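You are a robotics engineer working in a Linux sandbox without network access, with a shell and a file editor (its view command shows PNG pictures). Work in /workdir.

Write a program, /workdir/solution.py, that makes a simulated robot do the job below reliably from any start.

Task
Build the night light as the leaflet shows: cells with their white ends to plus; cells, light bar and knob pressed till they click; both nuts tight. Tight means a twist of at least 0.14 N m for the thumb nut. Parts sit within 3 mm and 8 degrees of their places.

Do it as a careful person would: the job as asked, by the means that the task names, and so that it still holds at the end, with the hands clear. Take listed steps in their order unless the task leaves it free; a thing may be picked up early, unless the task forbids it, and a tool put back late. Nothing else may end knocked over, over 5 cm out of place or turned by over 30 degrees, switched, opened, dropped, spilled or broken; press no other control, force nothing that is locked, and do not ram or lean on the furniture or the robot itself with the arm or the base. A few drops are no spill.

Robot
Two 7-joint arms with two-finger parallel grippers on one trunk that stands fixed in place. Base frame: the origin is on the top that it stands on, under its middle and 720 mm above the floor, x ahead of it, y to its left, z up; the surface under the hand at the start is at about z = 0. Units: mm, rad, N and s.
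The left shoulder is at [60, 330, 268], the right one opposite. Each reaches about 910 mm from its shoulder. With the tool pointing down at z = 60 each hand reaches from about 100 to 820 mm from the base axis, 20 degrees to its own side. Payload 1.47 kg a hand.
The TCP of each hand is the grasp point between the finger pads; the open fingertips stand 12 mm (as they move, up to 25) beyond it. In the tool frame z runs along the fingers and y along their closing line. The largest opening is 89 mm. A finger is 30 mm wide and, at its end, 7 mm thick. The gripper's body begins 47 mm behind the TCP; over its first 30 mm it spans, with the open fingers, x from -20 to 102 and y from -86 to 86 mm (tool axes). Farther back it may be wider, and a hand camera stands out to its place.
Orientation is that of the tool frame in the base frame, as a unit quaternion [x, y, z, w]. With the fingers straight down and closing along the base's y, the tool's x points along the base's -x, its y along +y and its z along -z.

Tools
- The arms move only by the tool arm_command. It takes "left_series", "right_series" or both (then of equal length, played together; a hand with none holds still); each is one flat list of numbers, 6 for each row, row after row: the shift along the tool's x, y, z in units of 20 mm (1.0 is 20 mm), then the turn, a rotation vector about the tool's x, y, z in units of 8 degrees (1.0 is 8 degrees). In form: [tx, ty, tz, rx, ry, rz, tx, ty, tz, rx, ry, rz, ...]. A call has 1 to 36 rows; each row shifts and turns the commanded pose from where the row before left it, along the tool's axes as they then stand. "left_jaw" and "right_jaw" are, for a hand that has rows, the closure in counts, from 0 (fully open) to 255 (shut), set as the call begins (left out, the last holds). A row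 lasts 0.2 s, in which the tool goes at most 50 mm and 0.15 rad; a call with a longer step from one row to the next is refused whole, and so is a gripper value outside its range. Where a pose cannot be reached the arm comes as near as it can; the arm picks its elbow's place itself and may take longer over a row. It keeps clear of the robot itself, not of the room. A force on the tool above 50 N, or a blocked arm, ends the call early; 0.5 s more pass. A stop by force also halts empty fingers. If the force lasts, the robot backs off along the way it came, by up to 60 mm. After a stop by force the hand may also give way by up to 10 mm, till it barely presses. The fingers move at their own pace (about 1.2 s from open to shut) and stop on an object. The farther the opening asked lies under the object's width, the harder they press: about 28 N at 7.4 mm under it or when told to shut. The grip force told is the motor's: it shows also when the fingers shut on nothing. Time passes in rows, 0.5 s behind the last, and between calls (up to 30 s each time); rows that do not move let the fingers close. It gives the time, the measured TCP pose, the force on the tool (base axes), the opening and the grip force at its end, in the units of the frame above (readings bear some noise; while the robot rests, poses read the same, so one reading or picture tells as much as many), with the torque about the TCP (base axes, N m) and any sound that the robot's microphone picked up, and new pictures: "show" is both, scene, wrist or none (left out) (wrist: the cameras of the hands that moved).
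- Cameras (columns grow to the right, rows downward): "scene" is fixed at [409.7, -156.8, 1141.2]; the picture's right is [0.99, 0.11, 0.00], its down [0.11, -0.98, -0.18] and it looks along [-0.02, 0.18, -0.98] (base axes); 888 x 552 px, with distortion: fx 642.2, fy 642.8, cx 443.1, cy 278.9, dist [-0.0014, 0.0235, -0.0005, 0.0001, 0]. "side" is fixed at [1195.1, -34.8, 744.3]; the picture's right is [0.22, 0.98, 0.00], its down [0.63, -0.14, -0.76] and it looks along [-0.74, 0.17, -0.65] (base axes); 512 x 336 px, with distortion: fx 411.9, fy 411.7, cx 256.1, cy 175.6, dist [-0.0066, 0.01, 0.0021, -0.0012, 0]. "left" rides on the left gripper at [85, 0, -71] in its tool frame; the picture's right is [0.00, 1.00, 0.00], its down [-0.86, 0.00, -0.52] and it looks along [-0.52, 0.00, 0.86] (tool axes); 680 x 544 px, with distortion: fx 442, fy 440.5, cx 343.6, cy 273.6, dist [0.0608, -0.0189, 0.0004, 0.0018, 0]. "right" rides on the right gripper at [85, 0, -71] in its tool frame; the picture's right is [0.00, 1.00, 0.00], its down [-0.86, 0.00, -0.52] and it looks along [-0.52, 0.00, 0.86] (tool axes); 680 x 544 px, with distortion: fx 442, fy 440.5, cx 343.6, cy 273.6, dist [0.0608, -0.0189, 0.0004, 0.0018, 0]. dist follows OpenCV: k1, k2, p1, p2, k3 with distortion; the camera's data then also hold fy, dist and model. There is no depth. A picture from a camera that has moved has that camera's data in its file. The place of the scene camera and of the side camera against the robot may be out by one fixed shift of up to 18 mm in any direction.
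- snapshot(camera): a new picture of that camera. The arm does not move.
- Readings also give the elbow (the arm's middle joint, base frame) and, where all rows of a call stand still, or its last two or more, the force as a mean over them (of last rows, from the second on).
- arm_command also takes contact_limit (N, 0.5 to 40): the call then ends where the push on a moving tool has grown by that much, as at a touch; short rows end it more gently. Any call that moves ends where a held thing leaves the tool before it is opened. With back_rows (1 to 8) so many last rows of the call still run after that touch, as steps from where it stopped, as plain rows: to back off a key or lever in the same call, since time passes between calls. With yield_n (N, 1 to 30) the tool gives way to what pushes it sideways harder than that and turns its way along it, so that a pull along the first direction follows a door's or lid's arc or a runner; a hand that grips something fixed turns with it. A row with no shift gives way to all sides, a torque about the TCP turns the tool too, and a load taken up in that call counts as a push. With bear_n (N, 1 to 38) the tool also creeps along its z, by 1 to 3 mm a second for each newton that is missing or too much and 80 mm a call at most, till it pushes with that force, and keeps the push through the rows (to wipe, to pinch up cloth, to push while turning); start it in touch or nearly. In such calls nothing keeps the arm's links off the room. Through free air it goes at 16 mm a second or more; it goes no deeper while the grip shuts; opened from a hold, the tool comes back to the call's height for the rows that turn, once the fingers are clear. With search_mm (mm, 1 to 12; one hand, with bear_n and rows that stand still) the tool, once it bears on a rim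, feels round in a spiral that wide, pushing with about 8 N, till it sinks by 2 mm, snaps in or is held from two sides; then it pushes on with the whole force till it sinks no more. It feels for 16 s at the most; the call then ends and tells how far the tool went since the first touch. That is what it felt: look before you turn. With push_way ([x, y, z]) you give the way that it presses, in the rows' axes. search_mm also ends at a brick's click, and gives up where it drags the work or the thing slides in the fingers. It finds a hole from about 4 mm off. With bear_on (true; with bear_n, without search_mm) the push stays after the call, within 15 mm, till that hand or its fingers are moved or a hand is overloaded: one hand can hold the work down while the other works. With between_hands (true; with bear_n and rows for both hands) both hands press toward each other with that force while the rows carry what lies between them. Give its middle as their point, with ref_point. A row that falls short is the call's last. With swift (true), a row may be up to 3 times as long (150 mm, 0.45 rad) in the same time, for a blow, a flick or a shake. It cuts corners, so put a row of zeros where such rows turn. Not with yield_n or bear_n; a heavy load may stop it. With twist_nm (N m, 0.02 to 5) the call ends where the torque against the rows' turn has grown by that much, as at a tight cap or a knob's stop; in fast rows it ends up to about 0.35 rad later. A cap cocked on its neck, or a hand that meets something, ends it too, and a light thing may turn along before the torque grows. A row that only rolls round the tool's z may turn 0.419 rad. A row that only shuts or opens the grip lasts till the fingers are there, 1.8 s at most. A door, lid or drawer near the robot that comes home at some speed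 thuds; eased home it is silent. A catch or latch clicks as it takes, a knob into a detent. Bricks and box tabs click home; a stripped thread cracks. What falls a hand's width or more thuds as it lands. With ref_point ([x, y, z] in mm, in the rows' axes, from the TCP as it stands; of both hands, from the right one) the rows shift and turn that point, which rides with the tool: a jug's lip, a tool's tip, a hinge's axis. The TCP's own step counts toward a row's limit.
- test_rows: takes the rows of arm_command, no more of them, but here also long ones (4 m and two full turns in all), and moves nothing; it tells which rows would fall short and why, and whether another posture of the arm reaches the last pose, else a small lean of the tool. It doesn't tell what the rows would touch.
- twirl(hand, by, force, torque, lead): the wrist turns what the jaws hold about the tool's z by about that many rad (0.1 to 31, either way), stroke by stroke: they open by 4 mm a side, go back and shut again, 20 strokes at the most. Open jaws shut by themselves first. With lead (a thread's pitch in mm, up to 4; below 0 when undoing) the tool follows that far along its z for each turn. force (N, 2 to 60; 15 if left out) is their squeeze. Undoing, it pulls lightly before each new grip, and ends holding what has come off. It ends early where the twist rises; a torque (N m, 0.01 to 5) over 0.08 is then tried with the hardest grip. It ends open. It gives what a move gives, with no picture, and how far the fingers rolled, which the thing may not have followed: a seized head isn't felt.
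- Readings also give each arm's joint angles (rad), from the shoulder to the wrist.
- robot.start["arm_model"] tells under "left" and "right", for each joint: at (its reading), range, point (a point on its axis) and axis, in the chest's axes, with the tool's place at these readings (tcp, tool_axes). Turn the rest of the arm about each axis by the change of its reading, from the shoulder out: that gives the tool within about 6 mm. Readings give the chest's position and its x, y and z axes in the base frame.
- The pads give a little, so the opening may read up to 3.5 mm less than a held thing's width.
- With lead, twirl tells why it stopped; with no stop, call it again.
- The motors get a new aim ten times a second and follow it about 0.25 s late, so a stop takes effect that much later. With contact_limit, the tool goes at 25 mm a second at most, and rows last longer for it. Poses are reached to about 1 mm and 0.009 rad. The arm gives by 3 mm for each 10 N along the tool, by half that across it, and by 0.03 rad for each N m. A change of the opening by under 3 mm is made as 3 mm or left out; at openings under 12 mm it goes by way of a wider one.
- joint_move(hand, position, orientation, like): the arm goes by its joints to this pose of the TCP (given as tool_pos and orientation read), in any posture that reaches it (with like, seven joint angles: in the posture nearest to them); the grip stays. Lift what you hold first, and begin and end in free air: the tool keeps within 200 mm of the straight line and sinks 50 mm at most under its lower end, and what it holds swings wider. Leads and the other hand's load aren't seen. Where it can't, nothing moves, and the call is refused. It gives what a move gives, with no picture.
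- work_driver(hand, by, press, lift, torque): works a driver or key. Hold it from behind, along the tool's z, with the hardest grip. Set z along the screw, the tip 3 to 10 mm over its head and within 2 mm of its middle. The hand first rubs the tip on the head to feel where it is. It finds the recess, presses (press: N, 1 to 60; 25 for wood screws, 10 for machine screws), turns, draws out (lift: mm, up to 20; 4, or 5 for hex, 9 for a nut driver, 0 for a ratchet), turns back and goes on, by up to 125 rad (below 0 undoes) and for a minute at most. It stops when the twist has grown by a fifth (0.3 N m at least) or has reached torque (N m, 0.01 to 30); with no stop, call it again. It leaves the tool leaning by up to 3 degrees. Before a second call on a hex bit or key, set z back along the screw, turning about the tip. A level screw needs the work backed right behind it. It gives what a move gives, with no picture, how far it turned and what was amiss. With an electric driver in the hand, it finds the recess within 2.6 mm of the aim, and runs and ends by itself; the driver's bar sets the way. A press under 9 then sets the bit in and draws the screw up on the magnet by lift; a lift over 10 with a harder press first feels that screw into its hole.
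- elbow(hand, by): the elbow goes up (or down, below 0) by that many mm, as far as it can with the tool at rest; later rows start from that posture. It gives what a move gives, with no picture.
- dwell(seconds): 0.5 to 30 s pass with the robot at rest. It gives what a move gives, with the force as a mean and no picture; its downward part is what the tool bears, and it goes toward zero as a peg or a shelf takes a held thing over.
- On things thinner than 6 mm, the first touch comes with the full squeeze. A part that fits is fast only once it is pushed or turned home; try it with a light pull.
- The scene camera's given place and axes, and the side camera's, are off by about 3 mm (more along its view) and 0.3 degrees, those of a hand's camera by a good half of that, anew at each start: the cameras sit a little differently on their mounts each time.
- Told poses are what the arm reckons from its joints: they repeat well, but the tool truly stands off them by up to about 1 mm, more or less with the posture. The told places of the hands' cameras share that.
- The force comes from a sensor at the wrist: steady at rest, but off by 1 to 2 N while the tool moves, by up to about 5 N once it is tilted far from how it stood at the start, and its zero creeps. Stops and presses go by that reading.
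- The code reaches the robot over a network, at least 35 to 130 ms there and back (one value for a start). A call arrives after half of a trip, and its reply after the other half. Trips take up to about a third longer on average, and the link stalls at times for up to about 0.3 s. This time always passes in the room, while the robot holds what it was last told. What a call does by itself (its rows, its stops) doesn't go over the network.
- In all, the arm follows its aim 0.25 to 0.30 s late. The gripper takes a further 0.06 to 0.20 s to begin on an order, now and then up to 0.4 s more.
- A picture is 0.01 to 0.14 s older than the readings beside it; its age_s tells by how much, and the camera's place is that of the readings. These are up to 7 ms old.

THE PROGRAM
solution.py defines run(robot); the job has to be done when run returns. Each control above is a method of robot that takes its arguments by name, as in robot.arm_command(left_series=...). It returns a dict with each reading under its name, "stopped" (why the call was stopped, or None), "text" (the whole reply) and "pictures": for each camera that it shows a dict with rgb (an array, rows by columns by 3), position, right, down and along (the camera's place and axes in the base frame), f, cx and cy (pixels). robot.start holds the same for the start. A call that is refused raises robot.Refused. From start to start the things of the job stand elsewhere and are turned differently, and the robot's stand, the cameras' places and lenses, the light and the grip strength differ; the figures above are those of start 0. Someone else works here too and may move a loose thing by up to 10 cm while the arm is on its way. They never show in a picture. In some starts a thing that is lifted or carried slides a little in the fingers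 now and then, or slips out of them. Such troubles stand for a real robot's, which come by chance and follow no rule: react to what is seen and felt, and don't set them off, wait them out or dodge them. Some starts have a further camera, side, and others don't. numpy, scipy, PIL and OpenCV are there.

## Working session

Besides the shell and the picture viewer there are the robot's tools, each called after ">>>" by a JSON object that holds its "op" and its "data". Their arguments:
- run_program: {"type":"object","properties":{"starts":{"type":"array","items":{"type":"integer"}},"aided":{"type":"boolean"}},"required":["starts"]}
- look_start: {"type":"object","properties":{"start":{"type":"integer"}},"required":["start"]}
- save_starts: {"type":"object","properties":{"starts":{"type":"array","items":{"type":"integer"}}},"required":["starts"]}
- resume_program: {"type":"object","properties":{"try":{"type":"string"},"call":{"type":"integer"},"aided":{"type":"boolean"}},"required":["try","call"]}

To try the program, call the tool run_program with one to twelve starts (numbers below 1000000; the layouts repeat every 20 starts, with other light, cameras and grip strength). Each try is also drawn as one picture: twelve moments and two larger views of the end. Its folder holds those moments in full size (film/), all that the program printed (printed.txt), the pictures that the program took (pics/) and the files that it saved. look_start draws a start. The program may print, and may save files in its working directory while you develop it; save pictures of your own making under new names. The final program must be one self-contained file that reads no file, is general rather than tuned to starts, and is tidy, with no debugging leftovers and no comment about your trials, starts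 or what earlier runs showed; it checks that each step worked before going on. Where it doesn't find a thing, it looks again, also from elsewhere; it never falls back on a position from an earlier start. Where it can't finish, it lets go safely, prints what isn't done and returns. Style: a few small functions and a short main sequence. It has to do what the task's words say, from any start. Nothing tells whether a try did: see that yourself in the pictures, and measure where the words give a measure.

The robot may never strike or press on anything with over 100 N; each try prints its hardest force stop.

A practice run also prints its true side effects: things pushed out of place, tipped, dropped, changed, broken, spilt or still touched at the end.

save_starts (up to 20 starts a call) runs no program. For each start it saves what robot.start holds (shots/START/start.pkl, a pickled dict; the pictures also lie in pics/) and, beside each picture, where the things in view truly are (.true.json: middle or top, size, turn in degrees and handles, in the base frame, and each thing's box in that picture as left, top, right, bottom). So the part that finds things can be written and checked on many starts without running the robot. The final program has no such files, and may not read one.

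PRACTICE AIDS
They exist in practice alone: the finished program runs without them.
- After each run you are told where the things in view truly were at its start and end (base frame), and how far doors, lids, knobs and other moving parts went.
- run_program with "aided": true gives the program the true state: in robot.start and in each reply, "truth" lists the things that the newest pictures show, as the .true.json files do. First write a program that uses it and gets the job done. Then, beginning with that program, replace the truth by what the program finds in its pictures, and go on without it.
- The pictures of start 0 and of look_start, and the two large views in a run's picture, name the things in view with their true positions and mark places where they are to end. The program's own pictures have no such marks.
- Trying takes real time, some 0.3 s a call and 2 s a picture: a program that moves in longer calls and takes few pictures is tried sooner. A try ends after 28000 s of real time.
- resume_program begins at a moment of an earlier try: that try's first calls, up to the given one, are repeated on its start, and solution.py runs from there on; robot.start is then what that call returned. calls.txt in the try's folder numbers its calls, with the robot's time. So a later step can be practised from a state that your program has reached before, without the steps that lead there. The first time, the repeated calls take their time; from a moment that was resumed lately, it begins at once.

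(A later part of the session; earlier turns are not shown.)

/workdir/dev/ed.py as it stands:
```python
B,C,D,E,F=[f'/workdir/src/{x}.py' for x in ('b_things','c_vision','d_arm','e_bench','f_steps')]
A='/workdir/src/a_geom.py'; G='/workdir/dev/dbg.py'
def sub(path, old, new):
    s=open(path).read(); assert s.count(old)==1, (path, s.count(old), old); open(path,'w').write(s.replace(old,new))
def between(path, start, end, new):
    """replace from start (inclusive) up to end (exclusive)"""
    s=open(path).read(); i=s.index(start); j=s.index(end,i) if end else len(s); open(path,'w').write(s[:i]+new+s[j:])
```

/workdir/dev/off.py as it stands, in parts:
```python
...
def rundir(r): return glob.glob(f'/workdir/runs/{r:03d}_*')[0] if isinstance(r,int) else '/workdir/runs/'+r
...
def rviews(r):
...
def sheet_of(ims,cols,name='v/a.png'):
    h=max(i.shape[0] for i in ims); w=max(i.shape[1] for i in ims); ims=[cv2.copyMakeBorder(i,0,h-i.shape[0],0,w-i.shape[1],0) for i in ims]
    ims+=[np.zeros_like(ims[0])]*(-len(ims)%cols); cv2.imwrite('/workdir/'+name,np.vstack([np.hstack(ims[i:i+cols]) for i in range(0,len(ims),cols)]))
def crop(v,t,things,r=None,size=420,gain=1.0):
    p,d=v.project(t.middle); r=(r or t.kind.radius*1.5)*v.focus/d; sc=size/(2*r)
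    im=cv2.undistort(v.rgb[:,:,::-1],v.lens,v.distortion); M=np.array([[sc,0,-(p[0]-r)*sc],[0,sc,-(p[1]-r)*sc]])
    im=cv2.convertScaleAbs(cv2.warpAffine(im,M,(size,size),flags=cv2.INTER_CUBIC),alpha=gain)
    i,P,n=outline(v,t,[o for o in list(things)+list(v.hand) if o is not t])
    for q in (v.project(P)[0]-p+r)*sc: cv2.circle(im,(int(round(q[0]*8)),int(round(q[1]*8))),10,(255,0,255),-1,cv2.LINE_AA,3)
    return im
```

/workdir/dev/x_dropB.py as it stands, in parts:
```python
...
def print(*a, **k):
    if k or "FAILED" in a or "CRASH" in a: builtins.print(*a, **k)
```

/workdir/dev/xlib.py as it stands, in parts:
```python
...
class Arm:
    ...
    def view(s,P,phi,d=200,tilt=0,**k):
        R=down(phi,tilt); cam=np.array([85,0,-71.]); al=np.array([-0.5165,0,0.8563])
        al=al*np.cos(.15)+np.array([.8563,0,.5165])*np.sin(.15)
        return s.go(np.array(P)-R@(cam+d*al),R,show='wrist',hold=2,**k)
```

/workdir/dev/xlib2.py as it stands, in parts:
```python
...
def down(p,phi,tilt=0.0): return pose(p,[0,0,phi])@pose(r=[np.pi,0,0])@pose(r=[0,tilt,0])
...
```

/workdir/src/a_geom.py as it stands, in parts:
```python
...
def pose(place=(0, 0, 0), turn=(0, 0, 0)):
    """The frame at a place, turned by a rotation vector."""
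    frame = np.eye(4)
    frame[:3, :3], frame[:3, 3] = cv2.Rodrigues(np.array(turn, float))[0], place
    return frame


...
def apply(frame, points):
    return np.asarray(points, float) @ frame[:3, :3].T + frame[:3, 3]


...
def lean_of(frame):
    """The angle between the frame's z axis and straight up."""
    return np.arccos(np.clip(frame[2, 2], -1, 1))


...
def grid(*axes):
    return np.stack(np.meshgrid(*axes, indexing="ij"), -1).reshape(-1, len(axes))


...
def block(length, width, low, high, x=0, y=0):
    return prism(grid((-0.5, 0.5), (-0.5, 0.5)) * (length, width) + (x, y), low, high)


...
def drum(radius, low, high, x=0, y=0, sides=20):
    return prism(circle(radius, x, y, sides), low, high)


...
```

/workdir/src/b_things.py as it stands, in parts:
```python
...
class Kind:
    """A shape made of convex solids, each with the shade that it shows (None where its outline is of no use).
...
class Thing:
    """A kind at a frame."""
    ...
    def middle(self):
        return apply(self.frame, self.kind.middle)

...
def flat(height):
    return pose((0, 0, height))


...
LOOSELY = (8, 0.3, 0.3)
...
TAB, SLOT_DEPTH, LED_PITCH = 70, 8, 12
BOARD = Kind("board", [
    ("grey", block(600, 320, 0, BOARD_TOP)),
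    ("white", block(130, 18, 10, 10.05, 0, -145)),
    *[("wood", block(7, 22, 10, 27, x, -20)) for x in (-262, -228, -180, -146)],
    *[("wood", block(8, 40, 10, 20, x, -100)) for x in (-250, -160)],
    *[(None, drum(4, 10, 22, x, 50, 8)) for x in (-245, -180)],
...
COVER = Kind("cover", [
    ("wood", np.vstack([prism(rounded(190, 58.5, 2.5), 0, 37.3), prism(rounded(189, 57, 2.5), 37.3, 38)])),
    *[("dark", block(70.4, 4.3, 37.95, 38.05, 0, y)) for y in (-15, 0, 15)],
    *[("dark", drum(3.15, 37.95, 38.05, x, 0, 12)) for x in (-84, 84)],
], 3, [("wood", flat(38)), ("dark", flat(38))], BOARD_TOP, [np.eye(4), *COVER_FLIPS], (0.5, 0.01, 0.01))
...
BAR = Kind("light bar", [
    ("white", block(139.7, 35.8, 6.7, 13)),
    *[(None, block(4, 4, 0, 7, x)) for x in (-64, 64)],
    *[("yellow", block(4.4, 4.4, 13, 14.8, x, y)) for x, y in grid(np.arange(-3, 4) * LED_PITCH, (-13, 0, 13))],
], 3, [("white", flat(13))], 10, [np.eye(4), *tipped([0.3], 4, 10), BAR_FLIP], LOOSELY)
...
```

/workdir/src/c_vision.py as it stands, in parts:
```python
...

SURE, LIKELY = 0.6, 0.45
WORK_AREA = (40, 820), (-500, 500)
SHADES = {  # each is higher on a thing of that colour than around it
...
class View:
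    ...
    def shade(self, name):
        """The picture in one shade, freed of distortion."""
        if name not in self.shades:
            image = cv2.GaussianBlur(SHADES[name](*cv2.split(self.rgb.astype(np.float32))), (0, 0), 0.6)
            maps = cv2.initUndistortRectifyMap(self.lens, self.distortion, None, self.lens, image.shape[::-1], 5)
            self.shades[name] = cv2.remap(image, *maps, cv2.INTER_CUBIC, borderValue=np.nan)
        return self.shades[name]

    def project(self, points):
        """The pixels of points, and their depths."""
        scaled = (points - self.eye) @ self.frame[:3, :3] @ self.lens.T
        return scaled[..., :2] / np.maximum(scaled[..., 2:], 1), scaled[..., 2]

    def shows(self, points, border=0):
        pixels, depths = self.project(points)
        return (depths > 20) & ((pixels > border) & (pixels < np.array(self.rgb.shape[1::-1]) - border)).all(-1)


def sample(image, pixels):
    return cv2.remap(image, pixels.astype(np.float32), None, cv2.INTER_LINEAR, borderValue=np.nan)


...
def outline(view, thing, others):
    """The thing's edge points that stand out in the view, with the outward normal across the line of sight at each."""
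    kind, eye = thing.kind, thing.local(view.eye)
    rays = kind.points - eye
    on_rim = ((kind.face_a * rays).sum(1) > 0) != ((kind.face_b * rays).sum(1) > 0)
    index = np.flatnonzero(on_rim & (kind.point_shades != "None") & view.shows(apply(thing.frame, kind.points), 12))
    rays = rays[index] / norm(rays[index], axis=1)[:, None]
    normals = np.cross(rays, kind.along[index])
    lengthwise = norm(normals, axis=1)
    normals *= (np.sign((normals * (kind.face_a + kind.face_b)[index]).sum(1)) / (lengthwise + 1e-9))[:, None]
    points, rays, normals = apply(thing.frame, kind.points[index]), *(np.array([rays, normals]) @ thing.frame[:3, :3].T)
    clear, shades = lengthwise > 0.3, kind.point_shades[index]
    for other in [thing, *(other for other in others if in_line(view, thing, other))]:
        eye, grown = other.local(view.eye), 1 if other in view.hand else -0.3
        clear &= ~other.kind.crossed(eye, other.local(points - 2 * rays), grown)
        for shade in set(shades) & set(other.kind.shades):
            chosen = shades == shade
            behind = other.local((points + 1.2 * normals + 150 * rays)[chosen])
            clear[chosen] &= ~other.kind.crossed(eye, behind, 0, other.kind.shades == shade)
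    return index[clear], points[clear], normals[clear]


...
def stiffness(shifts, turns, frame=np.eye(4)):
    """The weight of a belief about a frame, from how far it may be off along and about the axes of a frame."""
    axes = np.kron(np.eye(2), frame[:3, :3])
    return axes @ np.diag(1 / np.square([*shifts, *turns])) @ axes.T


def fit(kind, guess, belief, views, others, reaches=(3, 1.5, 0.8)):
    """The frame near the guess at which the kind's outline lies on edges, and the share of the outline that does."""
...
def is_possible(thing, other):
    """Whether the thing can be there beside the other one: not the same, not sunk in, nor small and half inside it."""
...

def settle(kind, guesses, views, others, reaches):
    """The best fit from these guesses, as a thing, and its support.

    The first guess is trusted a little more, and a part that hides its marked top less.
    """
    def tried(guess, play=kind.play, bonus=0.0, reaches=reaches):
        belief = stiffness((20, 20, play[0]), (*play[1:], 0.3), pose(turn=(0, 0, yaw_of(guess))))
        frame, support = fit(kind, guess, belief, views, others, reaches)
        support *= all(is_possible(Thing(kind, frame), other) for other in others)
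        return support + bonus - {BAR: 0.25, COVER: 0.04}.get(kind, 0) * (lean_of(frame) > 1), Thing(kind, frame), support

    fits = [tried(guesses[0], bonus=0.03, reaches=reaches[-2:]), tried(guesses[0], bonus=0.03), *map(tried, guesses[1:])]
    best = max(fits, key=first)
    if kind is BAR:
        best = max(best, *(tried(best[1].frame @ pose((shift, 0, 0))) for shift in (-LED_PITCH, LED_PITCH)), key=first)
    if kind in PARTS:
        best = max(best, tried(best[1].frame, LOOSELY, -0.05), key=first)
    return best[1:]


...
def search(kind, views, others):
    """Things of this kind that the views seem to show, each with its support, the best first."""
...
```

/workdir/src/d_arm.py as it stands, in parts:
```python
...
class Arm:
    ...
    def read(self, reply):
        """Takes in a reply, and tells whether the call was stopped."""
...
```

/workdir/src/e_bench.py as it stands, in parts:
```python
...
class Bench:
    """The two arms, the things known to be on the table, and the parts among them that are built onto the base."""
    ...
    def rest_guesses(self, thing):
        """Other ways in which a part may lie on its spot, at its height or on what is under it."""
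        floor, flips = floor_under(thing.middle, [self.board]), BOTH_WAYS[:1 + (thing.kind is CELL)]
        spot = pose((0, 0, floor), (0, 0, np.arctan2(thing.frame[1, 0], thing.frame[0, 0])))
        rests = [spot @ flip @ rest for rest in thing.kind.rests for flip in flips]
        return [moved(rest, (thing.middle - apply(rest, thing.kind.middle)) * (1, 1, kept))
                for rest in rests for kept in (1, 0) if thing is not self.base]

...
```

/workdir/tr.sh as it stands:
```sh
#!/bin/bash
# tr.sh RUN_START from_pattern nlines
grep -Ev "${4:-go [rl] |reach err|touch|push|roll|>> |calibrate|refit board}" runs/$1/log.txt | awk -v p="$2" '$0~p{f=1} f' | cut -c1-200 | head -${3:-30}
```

View /workdir/v/a.png

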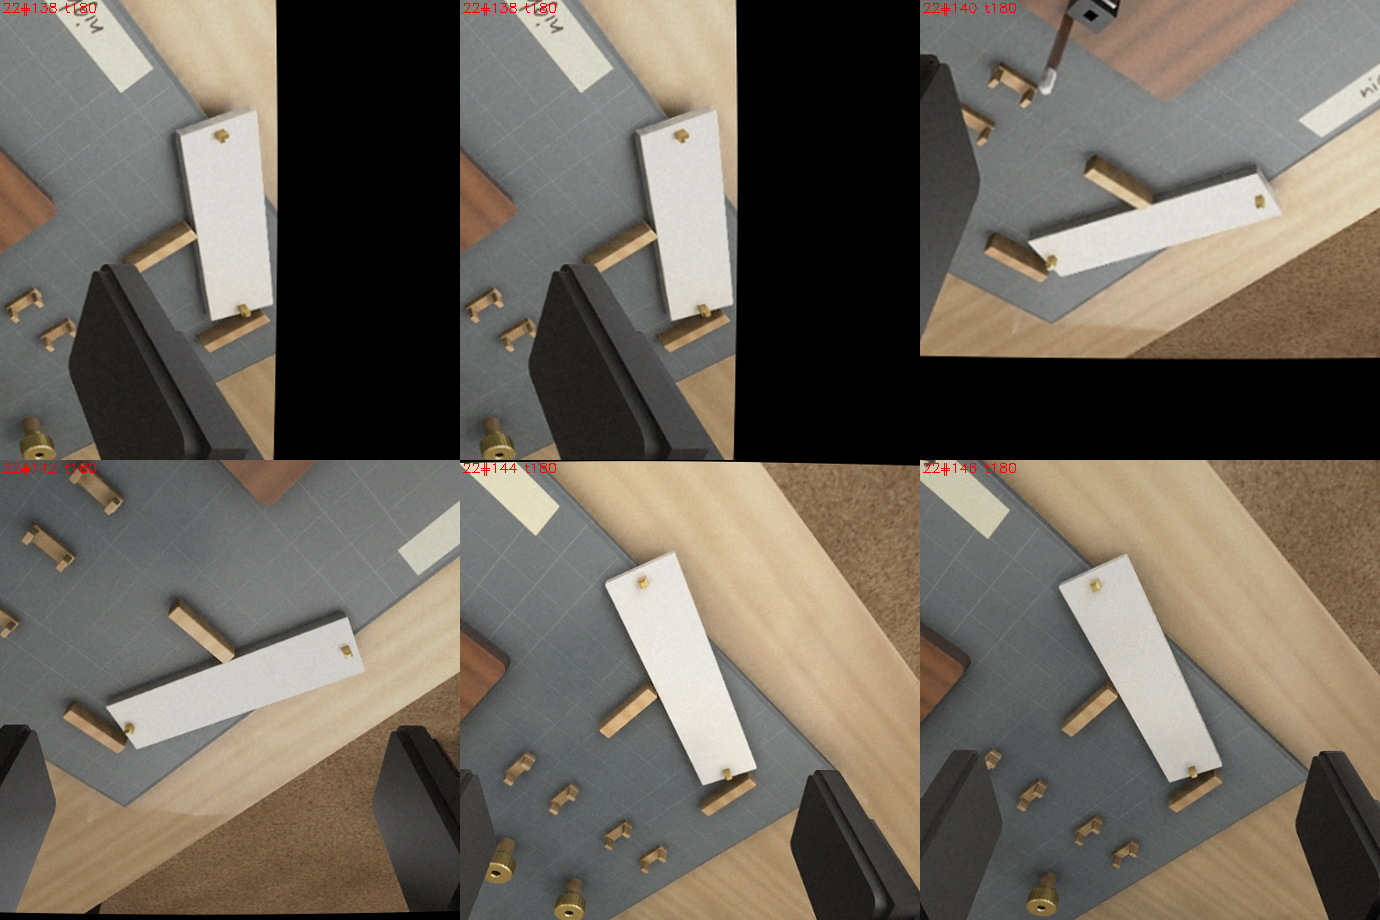

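```bash
cd /workdir/dev; cat > n9.py <<'EOF'
from off import *
import re
from multiprocessing import Pool
OLD=BAR
def mk(rows,peg):
    return Kind("light bar", [("white", block(139.7, 35.8, 6.7, 13)), *peg,
    *[("yellow", block(4.4, 4.4, 13, 14.8, x, y)) for x, y in grid(np.arange(-3, 4) * LED_PITCH, rows)]], 3, [("white", flat(13))], 10, OLD.rests, LOOSELY)
NEW=mk((0,),[("yellow", drum(2.3, 0, 7, x, 0, 24)) for x in (-64,64)])
def job(r):
    global BAR
    out=[]
    calls=[(int(l.split()[0][1:]),l) for l in open(rundir(r)+'/log.txt') if 'refit light bar n2' in l]
    if not calls: return out
    try: vs=rviews(r)
    except Exception as e: return out
    for c,l in calls[:3] if '169' not in r and '019_start122' not in r else calls[:7]:
        i=[n for n,v in enumerate(vs) if v.call==c]
        if not i or i[0]+1>=len(vs): continue
        i=i[0]; V=vs[i-1:i+1]; tr=[t for v in V for t in v.d['truth'] or [] if 'bar' in t['name']]
        T=vs[i+1].things; bar=[t for t in T if t.kind.name=='light bar']
        if not tr or not bar or norm(bar[0].middle-tr[0]['centre'])>12 or not all(v.shows(bar[0].middle[None],60)[0] for v in V): continue
        others=[t for t in T if t is not bar[0]]; F=bar[0].frame
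        flip=pose((0,0,9.85),(pi,0,0))@pose((0,0,-9.85)); up=F if lean_of(F)<1.5 else F@flip
        s=f"{r} #{c} t{tr[0]['tilt']:3d}"
        for K in (OLD,NEW):
            b=stiffness((20,20,8),(.3,.3,.3)); s+=' |'
            for G in (up,up@flip):
                f,sp=fit(K,G,b,V,others,(5,3,1.5,.8)); s+=f" {sp:.2f}"
                if (G is up)==(tr[0]['tilt']<100): e=f" err {norm(apply(f,K.middle)-tr[0]['centre']):.1f} dt {np.degrees(lean_of(f))-tr[0]['tilt']:+.1f}"
            s+=e
        out.append(s)
    return out
R=[d.split('/')[-1] for d in sorted(glob.glob('/workdir/runs/0[12]*')) if d.split('/')[-1][:3] in('019','020','029')]
with Pool(2) as p:
    for o in p.imap(job,R):
        for s in o: print(s,flush=True)
EOF
OMP_NUM_THREADS=1 timeout 560 python n9.py
```

```text
019_start122 #118 t 13 | 0.88 0.82 err 0.9 dt +0.6 | 0.93 0.58 err 1.0 dt +0.6
019_start122 #144 t180 | 0.42 0.85 err 1.7 dt -11.6 | 0.62 0.64 err 1.7 dt -11.3
019_start122 #148 t180 | 0.41 0.84 err 0.9 dt -2.5 | 0.62 0.63 err 1.3 dt -1.6
019_start122 #163 t180 | 0.42 0.85 err 1.5 dt -11.8 | 0.63 0.64 err 1.5 dt -11.8
019_start122 #180 t180 | 0.51 0.94 err 2.5 dt -1.8 | 0.74 0.72 err 2.7 dt -2.0
019_start122 #193 t180 | 0.50 0.89 err 2.6 dt -1.3 | 0.71 0.70 err 2.8 dt -2.8
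019_start122 #206 t180 | 0.45 0.88 err 2.2 dt -0.5 | 0.67 0.66 err 2.2 dt -0.4
019_start123 #92 t 11 | 0.83 0.86 err 1.5 dt +0.1 | 0.84 0.60 err 1.6 dt +0.0
019_start123 #116 t  0 | 0.90 0.86 err 0.2 dt +0.1 | 0.73 0.60 err 1.5 dt +10.2
019_start125 #98 t 26 | 0.85 0.88 err 1.2 dt +0.8 | 0.89 0.62 err 1.2 dt +0.8
019_start125 #124 t 16 | 0.88 0.95 err 1.0 dt +0.1 | 0.91 0.65 err 1.0 dt +0.0
019_start125 #141 t  8 | 0.89 0.94 err 1.2 dt +0.5 | 0.92 0.65 err 1.2 dt +0.5
019_start127 #95 t 27 | 0.67 0.89 err 0.6 dt +0.4 | 0.79 0.65 err 0.6 dt +0.3
019_start129 #27 t 22 | 0.55 0.88 err 1.1 dt -0.4 | 0.72 0.63 err 1.2 dt -0.4
019_start136 #251 t  0 | 0.77 0.86 err 1.4 dt +1.0 | 0.78 0.59 err 1.7 dt +1.4
019_start136 #355 t  0 | 0.78 0.85 err 2.1 dt +1.6 | 0.81 0.59 err 2.6 dt +1.7
019_start139 #120 t  3 | 0.80 0.92 err 0.6 dt +0.5 | 0.86 0.63 err 0.6 dt +0.6
019_start139 #143 t  0 | 0.94 0.97 err 2.2 dt +0.7 | 0.96 0.68 err 2.2 dt +0.9
019_start139 #147 t  0 | 0.90 0.94 err 2.3 dt +0.8 | 0.93 0.66 err 2.1 dt +0.8
020_start141 #125 t  1 | 0.89 0.92 err 1.8 dt -0.0 | 0.91 0.65 err 1.6 dt +0.1
020_start141 #149 t  0 | 0.84 0.79 err 1.5 dt +0.7 | 0.88 0.57 err 1.5 dt +0.6
020_start142 #164 t 13 | 0.79 0.89 err 0.9 dt +0.6 | 0.84 0.61 err 0.9 dt +0.6
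020_start142 #194 t  0 | 0.86 0.80 err 1.4 dt +0.5 | 0.90 0.57 err 1.3 dt +0.6
020_start142 #212 t  0 | 0.86 0.82 err 1.1 dt +0.4 | 0.71 0.56 err 1.5 dt +2.6
020_start143 #156 t 11 | 0.88 0.91 err 0.6 dt +0.7 | 0.89 0.65 err 0.6 dt +0.6
020_start143 #171 t 22 | 0.85 0.93 err 1.2 dt +0.4 | 0.86 0.71 err 1.5 dt +0.1
020_start143 #175 t 22 | 0.83 0.89 err 0.9 dt +0.5 | 0.86 0.63 err 0.9 dt +0.8
020_start144 #128 t 24 | 0.69 0.84 err 1.4 dt +0.6 | 0.66 0.57 err 4.1 dt -10.8
020_start144 #161 t 24 | 0.67 0.82 err 2.1 dt -1.0 | 0.62 0.57 err 2.3 dt -1.5
020_start145 #97 t 26 | 0.80 0.93 err 1.2 dt +0.2 | 0.85 0.65 err 1.2 dt +0.2
020_start145 #148 t 27 | 0.91 0.96 err 0.9 dt -0.5 | 0.94 0.66 err 0.9 dt -0.5
020_start145 #174 t  0 | 0.90 0.95 err 1.4 dt +0.0 | 0.92 0.66 err 1.4 dt +0.2
020_start147 #29 t 28 | 0.63 0.83 err 1.2 dt +0.0 | 0.74 0.61 err 1.1 dt -0.2
020_start147 #128 t 27 | 0.56 0.90 err 1.8 dt -0.0 | 0.73 0.62 err 1.8 dt +0.1
020_start148 #171 t  0 | 0.63 0.93 err 0.7 dt +0.3 | 0.77 0.59 err 0.7 dt +0.1
020_start148 #194 t  0 | 0.91 0.96 err 1.1 dt +0.3 | 0.93 0.67 err 1.1 dt +0.3
020_start148 #212 t  0 | 0.91 0.95 err 0.8 dt +0.1 | 0.94 0.66 err 0.8 dt +0.1
020_start150 #137 t  9 | 0.71 0.82 err 0.8 dt -0.1 | 0.64 0.58 err 3.6 dt +6.8
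020_start150 #160 t  0 | 0.87 0.95 err 1.3 dt +0.1 | 0.91 0.67 err 1.2 dt +0.1
020_start150 #177 t  0 | 0.87 0.94 err 0.9 dt +0.1 | 0.91 0.66 err 0.9 dt +0.2
020_start151 #24 t  4 | 0.82 0.86 err 1.4 dt +0.2 | 0.82 0.63 err 1.3 dt +0.1
020_start151 #141 t  4 | 0.89 0.93 err 1.1 dt +0.5 | 0.91 0.65 err 1.1 dt +0.5
020_start151 #165 t  0 | 0.82 0.83 err 1.9 dt +0.5 | 0.84 0.50 err 1.7 dt +0.3
020_start155 #124 t 22 | 0.74 0.82 err 1.1 dt +0.2 | 0.77 0.60 err 1.1 dt +0.2
020_start155 #148 t 22 | 0.76 0.85 err 1.0 dt +0.9 | 0.80 0.60 err 1.2 dt +0.9
020_start155 #152 t 22 | 0.75 0.86 err 0.5 dt +0.8 | 0.80 0.62 err 0.8 dt +0.8
020_start159 #120 t  3 | 0.89 0.91 err 1.0 dt +0.9 | 0.91 0.65 err 1.2 dt +1.1
020_start159 #140 t  5 | 0.93 0.90 err 1.2 dt -0.2 | 0.92 0.56 err 1.2 dt -0.1
029_start163 #124 t 11 | 0.77 0.78 err 1.0 dt +0.6 | 0.78 0.55 err 1.0 dt +0.6
029_start163 #141 t 11 | 0.89 0.93 err 1.5 dt +0.9 | 0.91 0.65 err 1.4 dt +1.0
029_start163 #165 t  0 | 0.86 0.87 err 2.0 dt +1.2 | 0.86 0.60 err 2.5 dt +1.5
029_start164 #146 t 24 | 0.85 0.90 err 2.2 dt +1.8 | 0.88 0.63 err 2.3 dt +2.1
029_start164 #175 t  0 | 0.90 0.95 err 1.8 dt +0.4 | 0.93 0.68 err 1.7 dt +0.4
029_start166 #101 t  0 | 0.87 0.95 err 0.7 dt +0.4 | 0.90 0.69 err 0.7 dt +0.4
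029_start166 #172 t  0 | 0.90 0.97 err 0.6 dt +0.6 | 0.93 0.67 err 0.5 dt +0.5
029_start169 #126 t 22 | 0.65 0.90 err 0.2 dt +1.4 | 0.78 0.63 err 0.2 dt +1.5
029_start169 #166 t 22 | 0.50 0.84 err 1.4 dt +0.5 | 0.65 0.58 err 1.4 dt +0.6
029_start169 #206 t 22 | 0.57 0.88 err 1.1 dt +0.3 | 0.71 0.62 err 1.1 dt +0.3
029_start170 #149 t  9 | 0.86 0.87 err 1.4 dt -0.6 | 0.77 0.61 err 2.9 dt +2.7
029_start170 #173 t  0 | 0.82 0.88 err 1.9 dt +0.3 | 0.85 0.62 err 1.9 dt +0.2
029_start170 #191 t  0 | 0.86 0.90 err 1.8 dt +0.7 | 0.89 0.64 err 1.8 dt +0.6
029_start172 #39 t  4 | 0.65 0.93 err 0.5 dt +0.3 | 0.63 0.69 err 2.2 dt +8.0
029_start172 #138 t  4 | 0.70 0.91 err 0.6 dt +0.6 | 0.80 0.60 err 0.6 dt +0.6
029_start173 #135 t  4 | 0.60 0.81 err 1.1 dt +0.5 | 0.60 0.53 err 2.5 dt +7.9
029_start174 #139 t 24 | 0.77 0.84 err 2.7 dt +1.8 | 0.82 0.59 err 2.8 dt +2.2
029_start174 #161 t  0 | 0.73 0.84 err 1.1 dt +3.1 | 0.77 0.60 err 1.1 dt +0.8
029_start175 #206 t 22 | 0.70 0.80 err 1.6 dt +0.2 | 0.74 0.59 err 1.6 dt +0.1
029_start175 #230 t 22 | 0.82 0.83 err 1.3 dt +1.2 | 0.82 0.58 err 1.3 dt +1.3
029_start175 #258 t  0 | 0.77 0.86 err 1.7 dt +0.2 | 0.72 0.60 err 3.1 dt +11.2
029_start176 #115 t  0 | 0.90 0.96 err 0.5 dt +0.6 | 0.94 0.68 err 0.5 dt +0.6
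029_start176 #141 t  0 | 0.92 0.97 err 1.0 dt +0.3 | 0.95 0.68 err 0.9 dt +0.4
029_start176 #159 t  0 | 0.92 0.96 err 0.8 dt +0.7 | 0.94 0.67 err 0.8 dt +0.8
029_start177 #30 t  4 | 0.85 0.84 err 0.5 dt +0.6 | 0.89 0.62 err 0.6 dt +0.6
029_start177 #144 t  4 | 0.81 0.79 err 0.4 dt +0.7 | 0.64 0.54 err 1.8 dt +7.8
029_start177 #173 t  0 | 0.87 0.82 err 0.6 dt +0.1 | 0.90 0.56 err 0.6 dt +0.4
029_start178 #202 t  4 | 0.67 0.83 err 1.2 dt +0.6 | 0.63 0.56 err 2.8 dt +7.9
029_start178 #235 t  0 | 0.74 0.84 err 3.5 dt +0.9 | 0.80 0.60 err 3.5 dt +0.8
029_start178 #254 t  0 | 0.81 0.87 err 2.6 dt +0.5 | 0.84 0.62 err 2.7 dt +0.7
```

```bash
cd /workdir; PYTHONPATH=dev python - <<'EOF'
from ed import *
sub(C,'''    clear, shades = lengthwise > 0.3, kind.point_shades[index]
''','''    clear, shades = lengthwise > 0.3, kind.point_shades[index]
    if kind is BAR and len(index):
        clear &= (shades == "white") | (sample(view.shade("white"), view.project(points[None])[0])[0] < GLARE)
''')
sub(C,'''SURE, LIKELY = 0.6, 0.45
''','''SURE, LIKELY, GLARE = 0.6, 0.45, 243
''')
EOF
cd dev; python - <<'EOF'
s=open('n9.py').read()
s=s.replace("for K in (OLD,NEW):","for K in (OLD,):").replace("        out.append(s)\n","""        f,_=fit(OLD,up,b,V,others,(5,3,1.5,.8)); g,_=fit(OLD,up@flip,b,V,others,(5,3,1.5,.8))
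        for G,h in ((f,13),(g,6.7)):
            s+=' |'
            for v in V:
                for x in (-63,63):
                    w=sample(v.shade('white'),v.project(apply(G,[grid(x+np.arange(-2,2.1),np.arange(-2,2.1),[h])]))[0]); s+=f" {w.min()/w.max():.2f}"
        out.append(s)
""")
open('n9.py','w').write(s)
EOF
OMP_NUM_THREADS=1 timeout 560 python n9.py | awk '{d=$6-$7; print}' | cut -c1-130 > /tmp/n9.txt; python - <<'EOF'
import re
L=[l.rstrip() for l in open('/tmp/n9.txt')]
for l in L:
    p=l.split('|'); a,b=map(float,p[1].split()[:2]); r=[float(x) for x in (p[2]+p[3]).split()]
    dt=abs(float(p[1].split()[-1]))
    if 't180' in l or a-b<-0.12 or min(x for x in r if x==x)<0.8 or dt>2: print(l)
print(len(L))
EOF
```

```text
019_start122 #144 t180 | 0.42 0.85 err 1.7 dt -11.6 | 0.37 0.24 0.40 0.38 | 0.37 0.24 0.38 0.38
019_start122 #148 t180 | 0.41 0.84 err 0.9 dt -2.5 | 0.36 0.42 0.42 0.44 | 0.36 0.42 0.42 0.44
019_start122 #163 t180 | 0.56 0.85 err 1.5 dt -11.8 | 0.35 0.32 0.40 0.30 | 0.35 0.31 0.40 0.30
019_start122 #180 t180 | 0.58 0.94 err 2.5 dt -1.8 | 0.43 0.53 0.53 0.43 | 0.43 0.53 0.53 0.43
019_start122 #193 t180 | 0.55 0.89 err 2.6 dt -1.3 | 0.48 0.45 0.50 0.41 | 0.48 0.45 0.50 0.41
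019_start122 #206 t180 | 0.50 0.88 err 2.2 dt -0.5 | 0.37 0.40 0.55 0.40 | 0.36 0.40 0.55 0.40
019_start127 #95 t 27 | 0.67 0.89 err 0.6 dt +0.4 | 0.99 0.99 0.97 0.98 | 0.99 0.99 0.97 0.98
019_start129 #27 t 22 | 0.58 0.88 err 1.1 dt -0.4 | 0.98 0.98 0.99 0.99 | 0.98 0.98 0.99 0.99
020_start144 #128 t 24 | 0.69 0.84 err 1.4 dt +0.6 | 0.99 0.93 0.99 0.99 | 0.98 0.92 0.99 0.90
020_start144 #161 t 24 | 0.67 0.82 err 2.1 dt -1.0 | 0.83 0.99 0.98 0.99 | 0.96 0.98 0.98 0.89
020_start145 #97 t 26 | 0.80 0.93 err 1.2 dt +0.2 | 0.98 0.99 0.98 0.99 | 0.98 0.99 0.98 0.99
020_start151 #165 t  0 | 0.82 0.83 err 1.9 dt +0.5 | 0.98 0.98 0.98 0.99 | 0.69 0.99 0.97 0.98
029_start169 #166 t 22 | 0.66 0.84 err 1.4 dt +0.5 | 0.99 1.00 1.00 0.99 | 0.99 1.00 0.99 0.99
029_start169 #206 t 22 | 0.72 0.88 err 1.1 dt +0.3 | 0.99 1.00 0.99 0.99 | 0.99 1.00 0.99 0.99
029_start172 #39 t  4 | 0.59 0.93 err 2.2 dt +8.1 | nan 1.00 0.95 0.99 | nan 1.00 0.95 0.99
029_start172 #138 t  4 | 0.75 0.91 err 0.6 dt +0.6 | 1.00 0.99 1.00 1.00 | 1.00 0.99 1.00 1.00
029_start174 #161 t  0 | 0.73 0.84 err 1.1 dt +3.1 | 0.99 0.98 0.99 0.99 | 0.99 0.98 0.99 0.99
029_start178 #202 t  4 | 0.70 0.83 err 1.3 dt +0.7 | 0.98 0.99 0.99 0.98 | 0.99 0.98 0.99 0.98
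78
```

```bash
cd /workdir; PYTHONPATH=dev python - <<'EOF'
from ed import *
sub(C,"0.6, 0.45, 243","0.6, 0.45, 250")
sub(C,'''def settle(kind, guesses, views, others, reaches):
    """The best fit from these guesses, as a thing, and its support.

    The first guess is trusted a little more, and a part that hides its marked top less.
    """
''','''def shows_pegs(bar, views):
    """Whether the views show pegs near the light bar's ends, as they do when it lies upside down."""
    spots = apply(bar.frame, [grid(x + np.arange(-2, 3), np.arange(-2, 3), [10]) for x in (-63, 63)])
    shades = np.vstack([sample(view.shade("white"), view.project(spots)[0]) for view in views])
    return np.nansum(np.sign(0.75 * shades.max(1) - shades.min(1))) > 0


def settle(kind, guesses, views, others, reaches):
    """The best fit from these guesses, as a thing, and its support. The first guess is trusted a little more."""
''')
sub(C,'''        support *= all(is_possible(Thing(kind, frame), other) for other in others)
        return support + bonus - {BAR: 0.25, COVER: 0.04}.get(kind, 0) * (lean_of(frame) > 1), Thing(kind, frame), support
''','''        thing, fallen = Thing(kind, frame), lean_of(frame) > 1
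        support *= all(is_possible(thing, other) for other in others)
        support *= kind is not BAR or shows_pegs(thing, views) == fallen
        return support + bonus - 0.04 * (kind is COVER and fallen), thing, support
''')
EOF
cd dev; cat > n10.py <<'EOF'
from off import *
from multiprocessing import Pool
class B: pass
def job(r):
    out=[]
    try: vs=rviews(r)
    except Exception as e: return out
    L=open(rundir(r)+'/log.txt').readlines()
    for l in [l for l in L if 'refit light bar n2' in l][:3 if '169' not in r and '019_start122' not in r else 7]:
        c=int(l.split()[0][1:]); i=[n for n,v in enumerate(vs) if v.call==c]
        if not i or i[0]+1>=len(vs): continue
        i=i[0]; V=vs[i-1:i+1]; tr=[t for v in V for t in v.d['truth'] or [] if 'bar' in t['name']]
        T=vs[i].things; bar=[t for t in T if t.kind.name=='light bar']
        if not tr or not bar or norm(bar[0].middle-tr[0]['centre'])>12 or not all(v.shows(bar[0].middle[None],60)[0] for v in V): continue
        b=B(); b.board=[t for t in T if t.kind is BOARD][0]; b.base=None
        f,sp=settle(BAR,[bar[0].frame,*Bench.rest_guesses(b,bar[0])],V,[t for t in T if t is not bar[0]],(5,3,1.5,.8))
        e,dt=norm(f.middle-tr[0]['centre']),np.degrees(lean_of(f.frame))-tr[0]['tilt']
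        if sp<.66 or e>2.7 or abs(dt)>2: out.append(f"{r} #{c} t{tr[0]['tilt']} {sp:.2f} err {e:.1f} dt {dt:+.1f}")
    if r[:3]=='029':
        T=vs[4].things; bar=[t for t in T if t.kind is BAR][0]; f,sp=search(BAR,vs[:4],[t for t in T if t is not bar])[0]
        out.append(f"   {r} survey {sp:.2f} moved {norm(f.middle-bar.middle):.1f} lean {np.degrees(lean_of(f.frame)):.0f}")
    return out
R=[d.split('/')[-1] for d in sorted(glob.glob('/workdir/runs/0[12]*')) if d.split('/')[-1][:3] in('019','020','029')]
with Pool(2) as p:
    for o in p.imap(job,R):
        for s in o: print(s,flush=True)
EOF
OMP_NUM_THREADS=1 timeout 560 python n10.py
```

```text
019_start122 #148 t180 0.84 err 0.9 dt -2.5
019_start122 #163 t180 0.85 err 1.5 dt -11.8
019_start123 #116 t0 0.18 err 8.3 dt +21.4
019_start129 #27 t22 0.56 err 1.1 dt -0.4
020_start143 #171 t22 0.74 err 11.1 dt -0.0
   029_start163 survey 0.73 moved 3.1 lean 11
   029_start164 survey 0.85 moved 1.2 lean 24
   029_start166 survey 0.81 moved 0.9 lean 1
029_start169 #166 t22 0.60 err 1.4 dt +0.5
029_start169 #206 t22 0.63 err 1.1 dt +0.2
   029_start169 survey 0.59 moved 10.1 lean 24
   029_start170 survey 0.55 moved 5.6 lean 9
029_start172 #39 t4 0.65 err 0.5 dt +0.3
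   029_start172 survey 0.69 moved 2.3 lean 5
   029_start173 survey 0.55 moved 4.8 lean 7
029_start174 #161 t0 0.73 err 1.1 dt +2.6
   029_start174 survey 0.68 moved 0.9 lean 22multiprocessing.pool.RemoteTraceback: 
"""
Traceback (most recent call last):
  File "/workdir/dev/n10.py", line 20, in job
    T=vs[4].things; bar=[t for t in T if t.kind is BAR][0]; f,sp=search(BAR,vs[:4],[t for t in T if t is not bar])[0]
                        ~~~~~~~~~~~~~~~~~~~~~~~~~~~~~~~^^^
IndexError: list index out of range
"""

The above exception was the direct cause of the following exception:

Traceback (most recent call last):
  File "/workdir/dev/n10.py", line 25, in <module>
    for o in p.imap(job,R):
             ~~~~~~^^^^^^^
IndexError: list index out of range
```

```bash
cd /workdir; ./tr.sh 029_start166 "light bar slipped" 60 "go [rl] |reach err|roll|calibrate|refit board" | cut -c1-170
```

```text
#182 322s !!! TROUBLE the light bar slipped out of the fingers 
#187 335s   refit light bar n2 0.07 [483.3 75.5 20.6] yaw 89.2 lean 5.0 | d [-40.7 51.5 -9.4] yaw 89 tilt 34
#187 335s   refit base n2 0.67 [519.7 99.9 38.3] yaw 90.0 lean 0.0 | d [-0.3 -0.1 -0.7] yaw 90 tilt 0
#191 345s   refit base n2 0.65 [519.6 100.0 38.2] yaw 90.0 lean 0.0 | d [-0.4 -0.0 -0.8] yaw 90 tilt 0
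#191 345s   refit light bar n2 0.07 [480.5 76.1 22.0] yaw 89.4 lean 5.4 | d [-43.5 52.1 -8.0] yaw 89 tilt 34
#195 360s   refit light bar n2 0.05 [481.9 75.6 21.3] yaw 89.1 lean 5.2 | d [-42.1 51.6 -8.7] yaw 89 tilt 34
#195 360s   refit base n2 0.68 [519.7 100.0 38.3] yaw 90.1 lean 0.0 | d [-0.3 -0.0 -0.7] yaw 90 tilt 0
#199 366s   refit base n2 0.70 [519.5 100.0 38.4] yaw 90.0 lean 0.0 | d [-0.5 0.0 -0.6] yaw 90 tilt 0
#199 366s   refit light bar n2 0.08 [480.9 76.1 22.5] yaw 91.1 lean 6.8 | d [-43.1 52.1 -7.5] yaw 89 tilt 34
#199 366s search light bar 0.58 [524.7 35.5 30.5] yaw -91.1 lean 34.1 | d [0.7 11.5 0.5] yaw 89 tilt 34
#203 374s   refit base n2 0.69 [519.5 99.9 38.4] yaw 90.0 lean 0.0 | d [-0.5 -0.1 -0.6] yaw 90 tilt 0
#203 374s   refit light bar n2 0.74 [524.5 23.4 30.3] yaw -91.2 lean 34.2 | d [0.5 -0.6 0.3] yaw 89 tilt 34
#203 374s seat? light bar inf miss [23.0 -76.5 -9.5]
#203 374s plan light bar direct inf 
#203 374s plan light bar passing inf 
#203 374s plan light bar detour 5.1 right gap 49 grip [-45.0 6.4 25.0] z [0.00 -0.39 -0.92] tool z [-0.20 0.00 -0.98]
#203 374s plan light bar detour 5.3 right gap 49 grip [-45.0 6.4 25.0] z [0.00 -0.39 -0.92] tool z [-0.20 0.00 -0.98]
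#208 388s    touch False r [527.5 -21.8 48.5] gap 48.9 F [0.3 0.1 0.1] Mz 0.0
#209 389s picked light bar last look 0.91 [524.5 23.1 30.3] yaw -91.2 lean 34.4 in tool [44.8 0.0 18.8] gap 35.6 F [0.2 0.1 0.5]
#217 400s     >> stopped in row 2 (right hand): the force on the tool changed by as much as was asked; the commanded pose now lies on the row's line, as far along as the 
#217 400s    touch True r [341.6 -70.6 58.9] gap 10.8 F [0.1 -0.1 -1.9] Mz 0.02
#219 402s released
#224 411s   refit light bar n2 0.92 [380.0 -47.7 13.7] yaw 30.5 lean 4.2 | d [0.0 0.3 0.7] yaw 31 tilt 4
#224 411s seat? light bar inf miss [-121.5 -147.6 -26.1]
#224 411s plan light bar direct 6.5 right gap 49 grip [15.0 0.0 30.1] z [0.00 -0.00 -1.00] tool z [0.07 -0.00 -1.00]
#224 411s plan light bar passing inf 
#224 411s plan light bar detour 6.0 right gap 43 grip [15.0 0.0 30.1] z [0.00 -0.00 -1.00] tool z [0.07 -0.00 -1.00]
#232 426s    touch False r [391.1 -39.9 37.8] gap 48.9 F [0.2 0.0 -0.4] Mz 0.0
#233 427s picked light bar last look 0.89 [379.9 -47.9 13.9] yaw 30.6 lean 4.1 in tool [-15.0 -0.0 23.1] gap 36.0 F [0.2 0.0 -0.2]
#239 436s   held 0.78 in tool [-15.2 -0.1 23.4] turn [0.4 0.0 0.1] [456.4 100.3 77.7] yaw -89.9 lean 0.4 | d [0.4 0.3 0.7] yaw -90 tilt 1
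#239 436s   refit base n1 0.06 [516.1 96.0 39.0] yaw 89.8 lean 0.0 | d [11.1 3.0 0.0] yaw 81 tilt 0
#239 436s !!! TROUBLE the base is not where it was 
#243 445s     >> stopped in row 13 (right hand): the force on the tool changed by as much as was asked; the commanded pose now lies on the row's line, as far along as the
#243 445s    touch True r [392.0 -40.3 37.8] gap 36.0 F [-0.2 0.0 0.8] Mz 0.02
#245 448s released
#251 455s   refit base n2 0.07 [518.1 96.3 39.1] yaw 91.5 lean 0.0 | d [13.1 3.3 0.1] yaw 81 tilt 0
#251 455s search base 0.71 [504.8 93.2 38.5] yaw 81.3 lean 0.0 | d [-0.2 0.2 -0.5] yaw 81 tilt 0
#255 462s   refit light bar n2 0.79 [380.7 -47.9 13.2] yaw 30.6 lean 3.8 | d [-0.3 0.1 0.2] yaw 31 tilt 4
#255 462s   refit base n2 0.77 [504.7 92.9 38.3] yaw 81.3 lean 0.0 | d [-0.3 -0.1 -0.7] yaw 81 tilt 0
#260 470s   refit base n2 0.69 [504.7 92.9 38.8] yaw 81.3 lean 0.0 | d [-0.3 -0.1 -0.2] yaw 81 tilt 0
#260 470s   refit light bar n2 0.88 [380.8 -47.6 13.6] yaw 30.6 lean 3.7 | d [-0.2 0.4 0.6] yaw 31 tilt 4
#260 470s seat? light bar inf miss [-106.2 -143.2 -26.5]
#260 470s plan light bar direct 5.9 right gap 49 grip [0.0 0.0 30.1] z [0.00 -0.00 -1.00] tool z [0.06 0.01 -1.00]
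#260 470s plan light bar passing inf 
#260 470s plan light bar detour 5.2 right gap 49 grip [0.0 0.0 30.1] z [0.00 -0.00 -1.00] tool z [0.06 0.01 -1.00]
#265 481s    touch False r [378.8 -48.0 37.3] gap 48.4 F [0.0 0.1 0.0] Mz 0.02
#266 483s picked light bar last look 0.88 [380.6 -47.7 13.8] yaw 30.6 lean 3.8 in tool [0.2 0.0 23.8] gap 36.0 F [-0.3 -0.1 0.9]
#271 490s   held 0.79 in tool [0.2 0.1 23.9] turn [-0.1 0.2 0.1] [442.8 102.3 78.5] yaw 81.1 lean 0.2 | d [-0.2 -0.7 0.5] yaw 81 tilt 1
#271 490s   refit base n1 0.69 [504.6 92.6 38.7] yaw 81.2 lean 0.0 | d [-0.4 -0.4 -0.3] yaw 81 tilt 0
#273 492s   held 0.81 in tool [0.1 0.1 23.9] turn [-0.4 0.2 0.1] [486.9 95.2 61.9] yaw 81.1 lean 0.3 | d [-0.1 0.2 -0.1] yaw 81 tilt 1
#273 492s   refit base n2 0.75 [504.7 92.6 38.6] yaw 81.2 lean 0.0 | d [-0.3 -0.4 -0.4] yaw 81 tilt 0
#275 495s     >> stopped in row 8 (right hand): the force on the tool changed by as much as was asked; the commanded pose now lies on the row's line, as far along as the 
#275 495s    touch True r [487.0 95.7 65.8] gap 36.0 F [0.0 0.0 0.9] Mz 0.02
#277 498s released
#282 509s   refit base n2 0.72 [504.8 92.9 38.1] yaw 81.2 lean 0.0 | d [-0.2 -0.1 -0.9] yaw 81 tilt 0
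#282 509s   refit light bar n2 0.88 [486.9 95.7 41.5] yaw 81.1 lean 0.3 | d [-0.1 -0.3 0.5] yaw 81 tilt 0
#282 509s seat? light bar 1.9 miss [-0.1 0.1 1.9]
#286 519s     >> stopped in row 6 (right hand): the force on the tool changed by as much as was asked; the commanded pose now lies on the row's line, as far along as the 
#286 519s    touch True r [487.0 96.0 72.7] gap 0.0 F [0.5 0.1 1.0] Mz 0.01
#287 520s    push 5 r [487.0 96.1 72.6] gap 0.0 F [0.0 -0.4 4.8] Mz 0.01
```

```bash
cd /workdir/dev; grep -E "^#116 " ../runs/019_start123/log.txt | cut -c1-170; grep -E "^#17[15] " ../runs/020_start143/log.txt | cut -c1-170; cat > n11.py <<'EOF'
from off import *
class B: pass
ims=[]
for r,c in (('019_start123',116),('020_start143',171)):
    vs=rviews(r); i=[n for n,v in enumerate(vs) if v.call==c][0]; V=vs[i-1:i+1]; T=vs[i].things; bar=[t for t in T if t.kind is BAR][0]; O=[t for t in T if t is not bar]
    tr=[t for v in V for t in v.d['truth'] if 'bar' in t['name']][0]
    b=B(); b.board=[t for t in T if t.kind is BOARD][0]; b.base=None
    print(bar.middle-tr['centre'])
    for g in [bar.frame,*Bench.rest_guesses(b,bar)]:
        f,sp=fit(BAR,g,stiffness((20,20,8),(.3,.3,.3)),V,O,(5,3,1.5,.8)); t=Thing(BAR,f); print(f"{sp:.2f}",(t.middle-tr['centre']).round(1),f"{np.degrees(lean_of(f)):.0f}",shows_pegs(t,V),[o.kind.name for o in O if not is_possible(t,o)])
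    f,sp=settle(BAR,[bar.frame,*Bench.rest_guesses(b,bar)],V,O,(5,3,1.5,.8)); ims+=[crop(v,f,O,100,350) for v in V]
sheet_of(ims,4)
EOF
python n11.py
```

```text
#116 204s   refit board n2 0.48 [416.9 6.6 13.1] yaw 45.0 lean 0.0 | d [-0.1 -0.4 -0.9] yaw 45 tilt 0
#116 204s   refit base n2 0.55 [437.4 -15.1 38.5] yaw 45.2 lean 0.0 | d [0.4 -0.1 -0.5] yaw 45 tilt 0
#116 204s   refit light bar n2 0.16 [371.1 -144.8 19.7] yaw -68.9 lean 25.1 | d [-6.9 -3.8 -0.3] yaw -62 tilt 0
#116 204s search light bar 0.90 [378.1 -140.9 19.9] yaw -62.1 lean 0.1 | d [0.1 0.1 -0.1] yaw -62 tilt 0
#171 302s   refit board n2 0.56 [417.5 7.6 12.8] yaw 44.9 lean 0.0 | d [0.5 0.6 -1.2] yaw 45 tilt 0
#171 302s   refit light bar n2 0.85 [388.1 -135.6 16.3] yaw 121.8 lean 22.3 | d [-0.9 0.4 -0.7] yaw -58 tilt 22
#171 302s   refit base n2 0.73 [437.7 -13.2 38.1] yaw 44.8 lean 0.0 | d [0.7 0.8 -0.9] yaw 45 tilt 0
#175 310s   refit board n2 0.55 [417.8 7.6 12.9] yaw 44.8 lean 0.0 | d [0.8 0.6 -1.1] yaw 45 tilt 0
#175 310s   refit base n2 0.74 [437.8 -13.4 37.8] yaw 44.8 lean 0.0 | d [0.8 0.6 -1.2] yaw 45 tilt 0
#175 310s   refit light bar n2 0.83 [388.4 -135.5 16.5] yaw 121.8 lean 22.5 | d [-0.6 0.5 -0.5] yaw -58 tilt 22
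#175 310s seat? light bar inf miss [-36.7 -134.9 -22.7]
#175 310s plan light bar direct inf 
#175 310s plan light bar detour inf 
#175 310s plan light bar detour inf 
#175 310s !!! TROUBLE no grip was found for the light bar
[-6.76719991 -9.70341323 -0.89978469]
0.12 [ -3.3 -12.5  -0.3] 14 False []
0.09 [-4.9 -9.  -0.5] 9 False []
0.13 [ -3.6 -12.6  -1.8] 13 False []
0.13 [ -3.  -12.5  -0.2] 16 False []
0.10 [-4.8 -7.8  2.3] 16 True []
0.13 [ -5.  -13.   -2.5] 29 False ['table']
0.11 [ -3.2 -13.4   1.9] 20 False []
0.13 [-5.9 -7.4 -5.1] 26 True ['table']
0.11 [-5.4 -6.8 -1.9] 20 False ['table']
0.16 [-7.  -4.1 -2.2] 25 False []
0.18 [-7.4 -3.8 -0.3] 21 False []
0.37 [-6.6 -3.9  0.4] 147 False []
0.22 [ -6.9 -10.3  -3.8] 164 False ['table']
[ 3.44694883 -2.84880572  7.04785789]
0.11 [ 3.3 -1.9  6.3] 10 False []
0.15 [ 2.9 -0.7  7.4] 11 False []
0.37 [-0.3  0.7  0.6] 18 False []
0.55 [-0.4  0.5 -0.1] 22 False []
0.60 [-0.4  0.5 -0.1] 22 False []
0.15 [ 4.1 -1.4  9.8] 19 False []
0.29 [0.  0.3 0.9] 19 False []
0.14 [ 1.5 -2.7  6.1] 24 False []
0.15 [ 1.8 -4.8  1.2] 20 False ['table']
0.12 [ 1.1 -0.8  8.7] 32 False []
0.12 [ 0.6 -1.   5.3] 30 False []
0.80 [-2.2 -0.9  3.2] 158 False []
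0.20 [ 1.1 -0.   4.4] 170 False []
```

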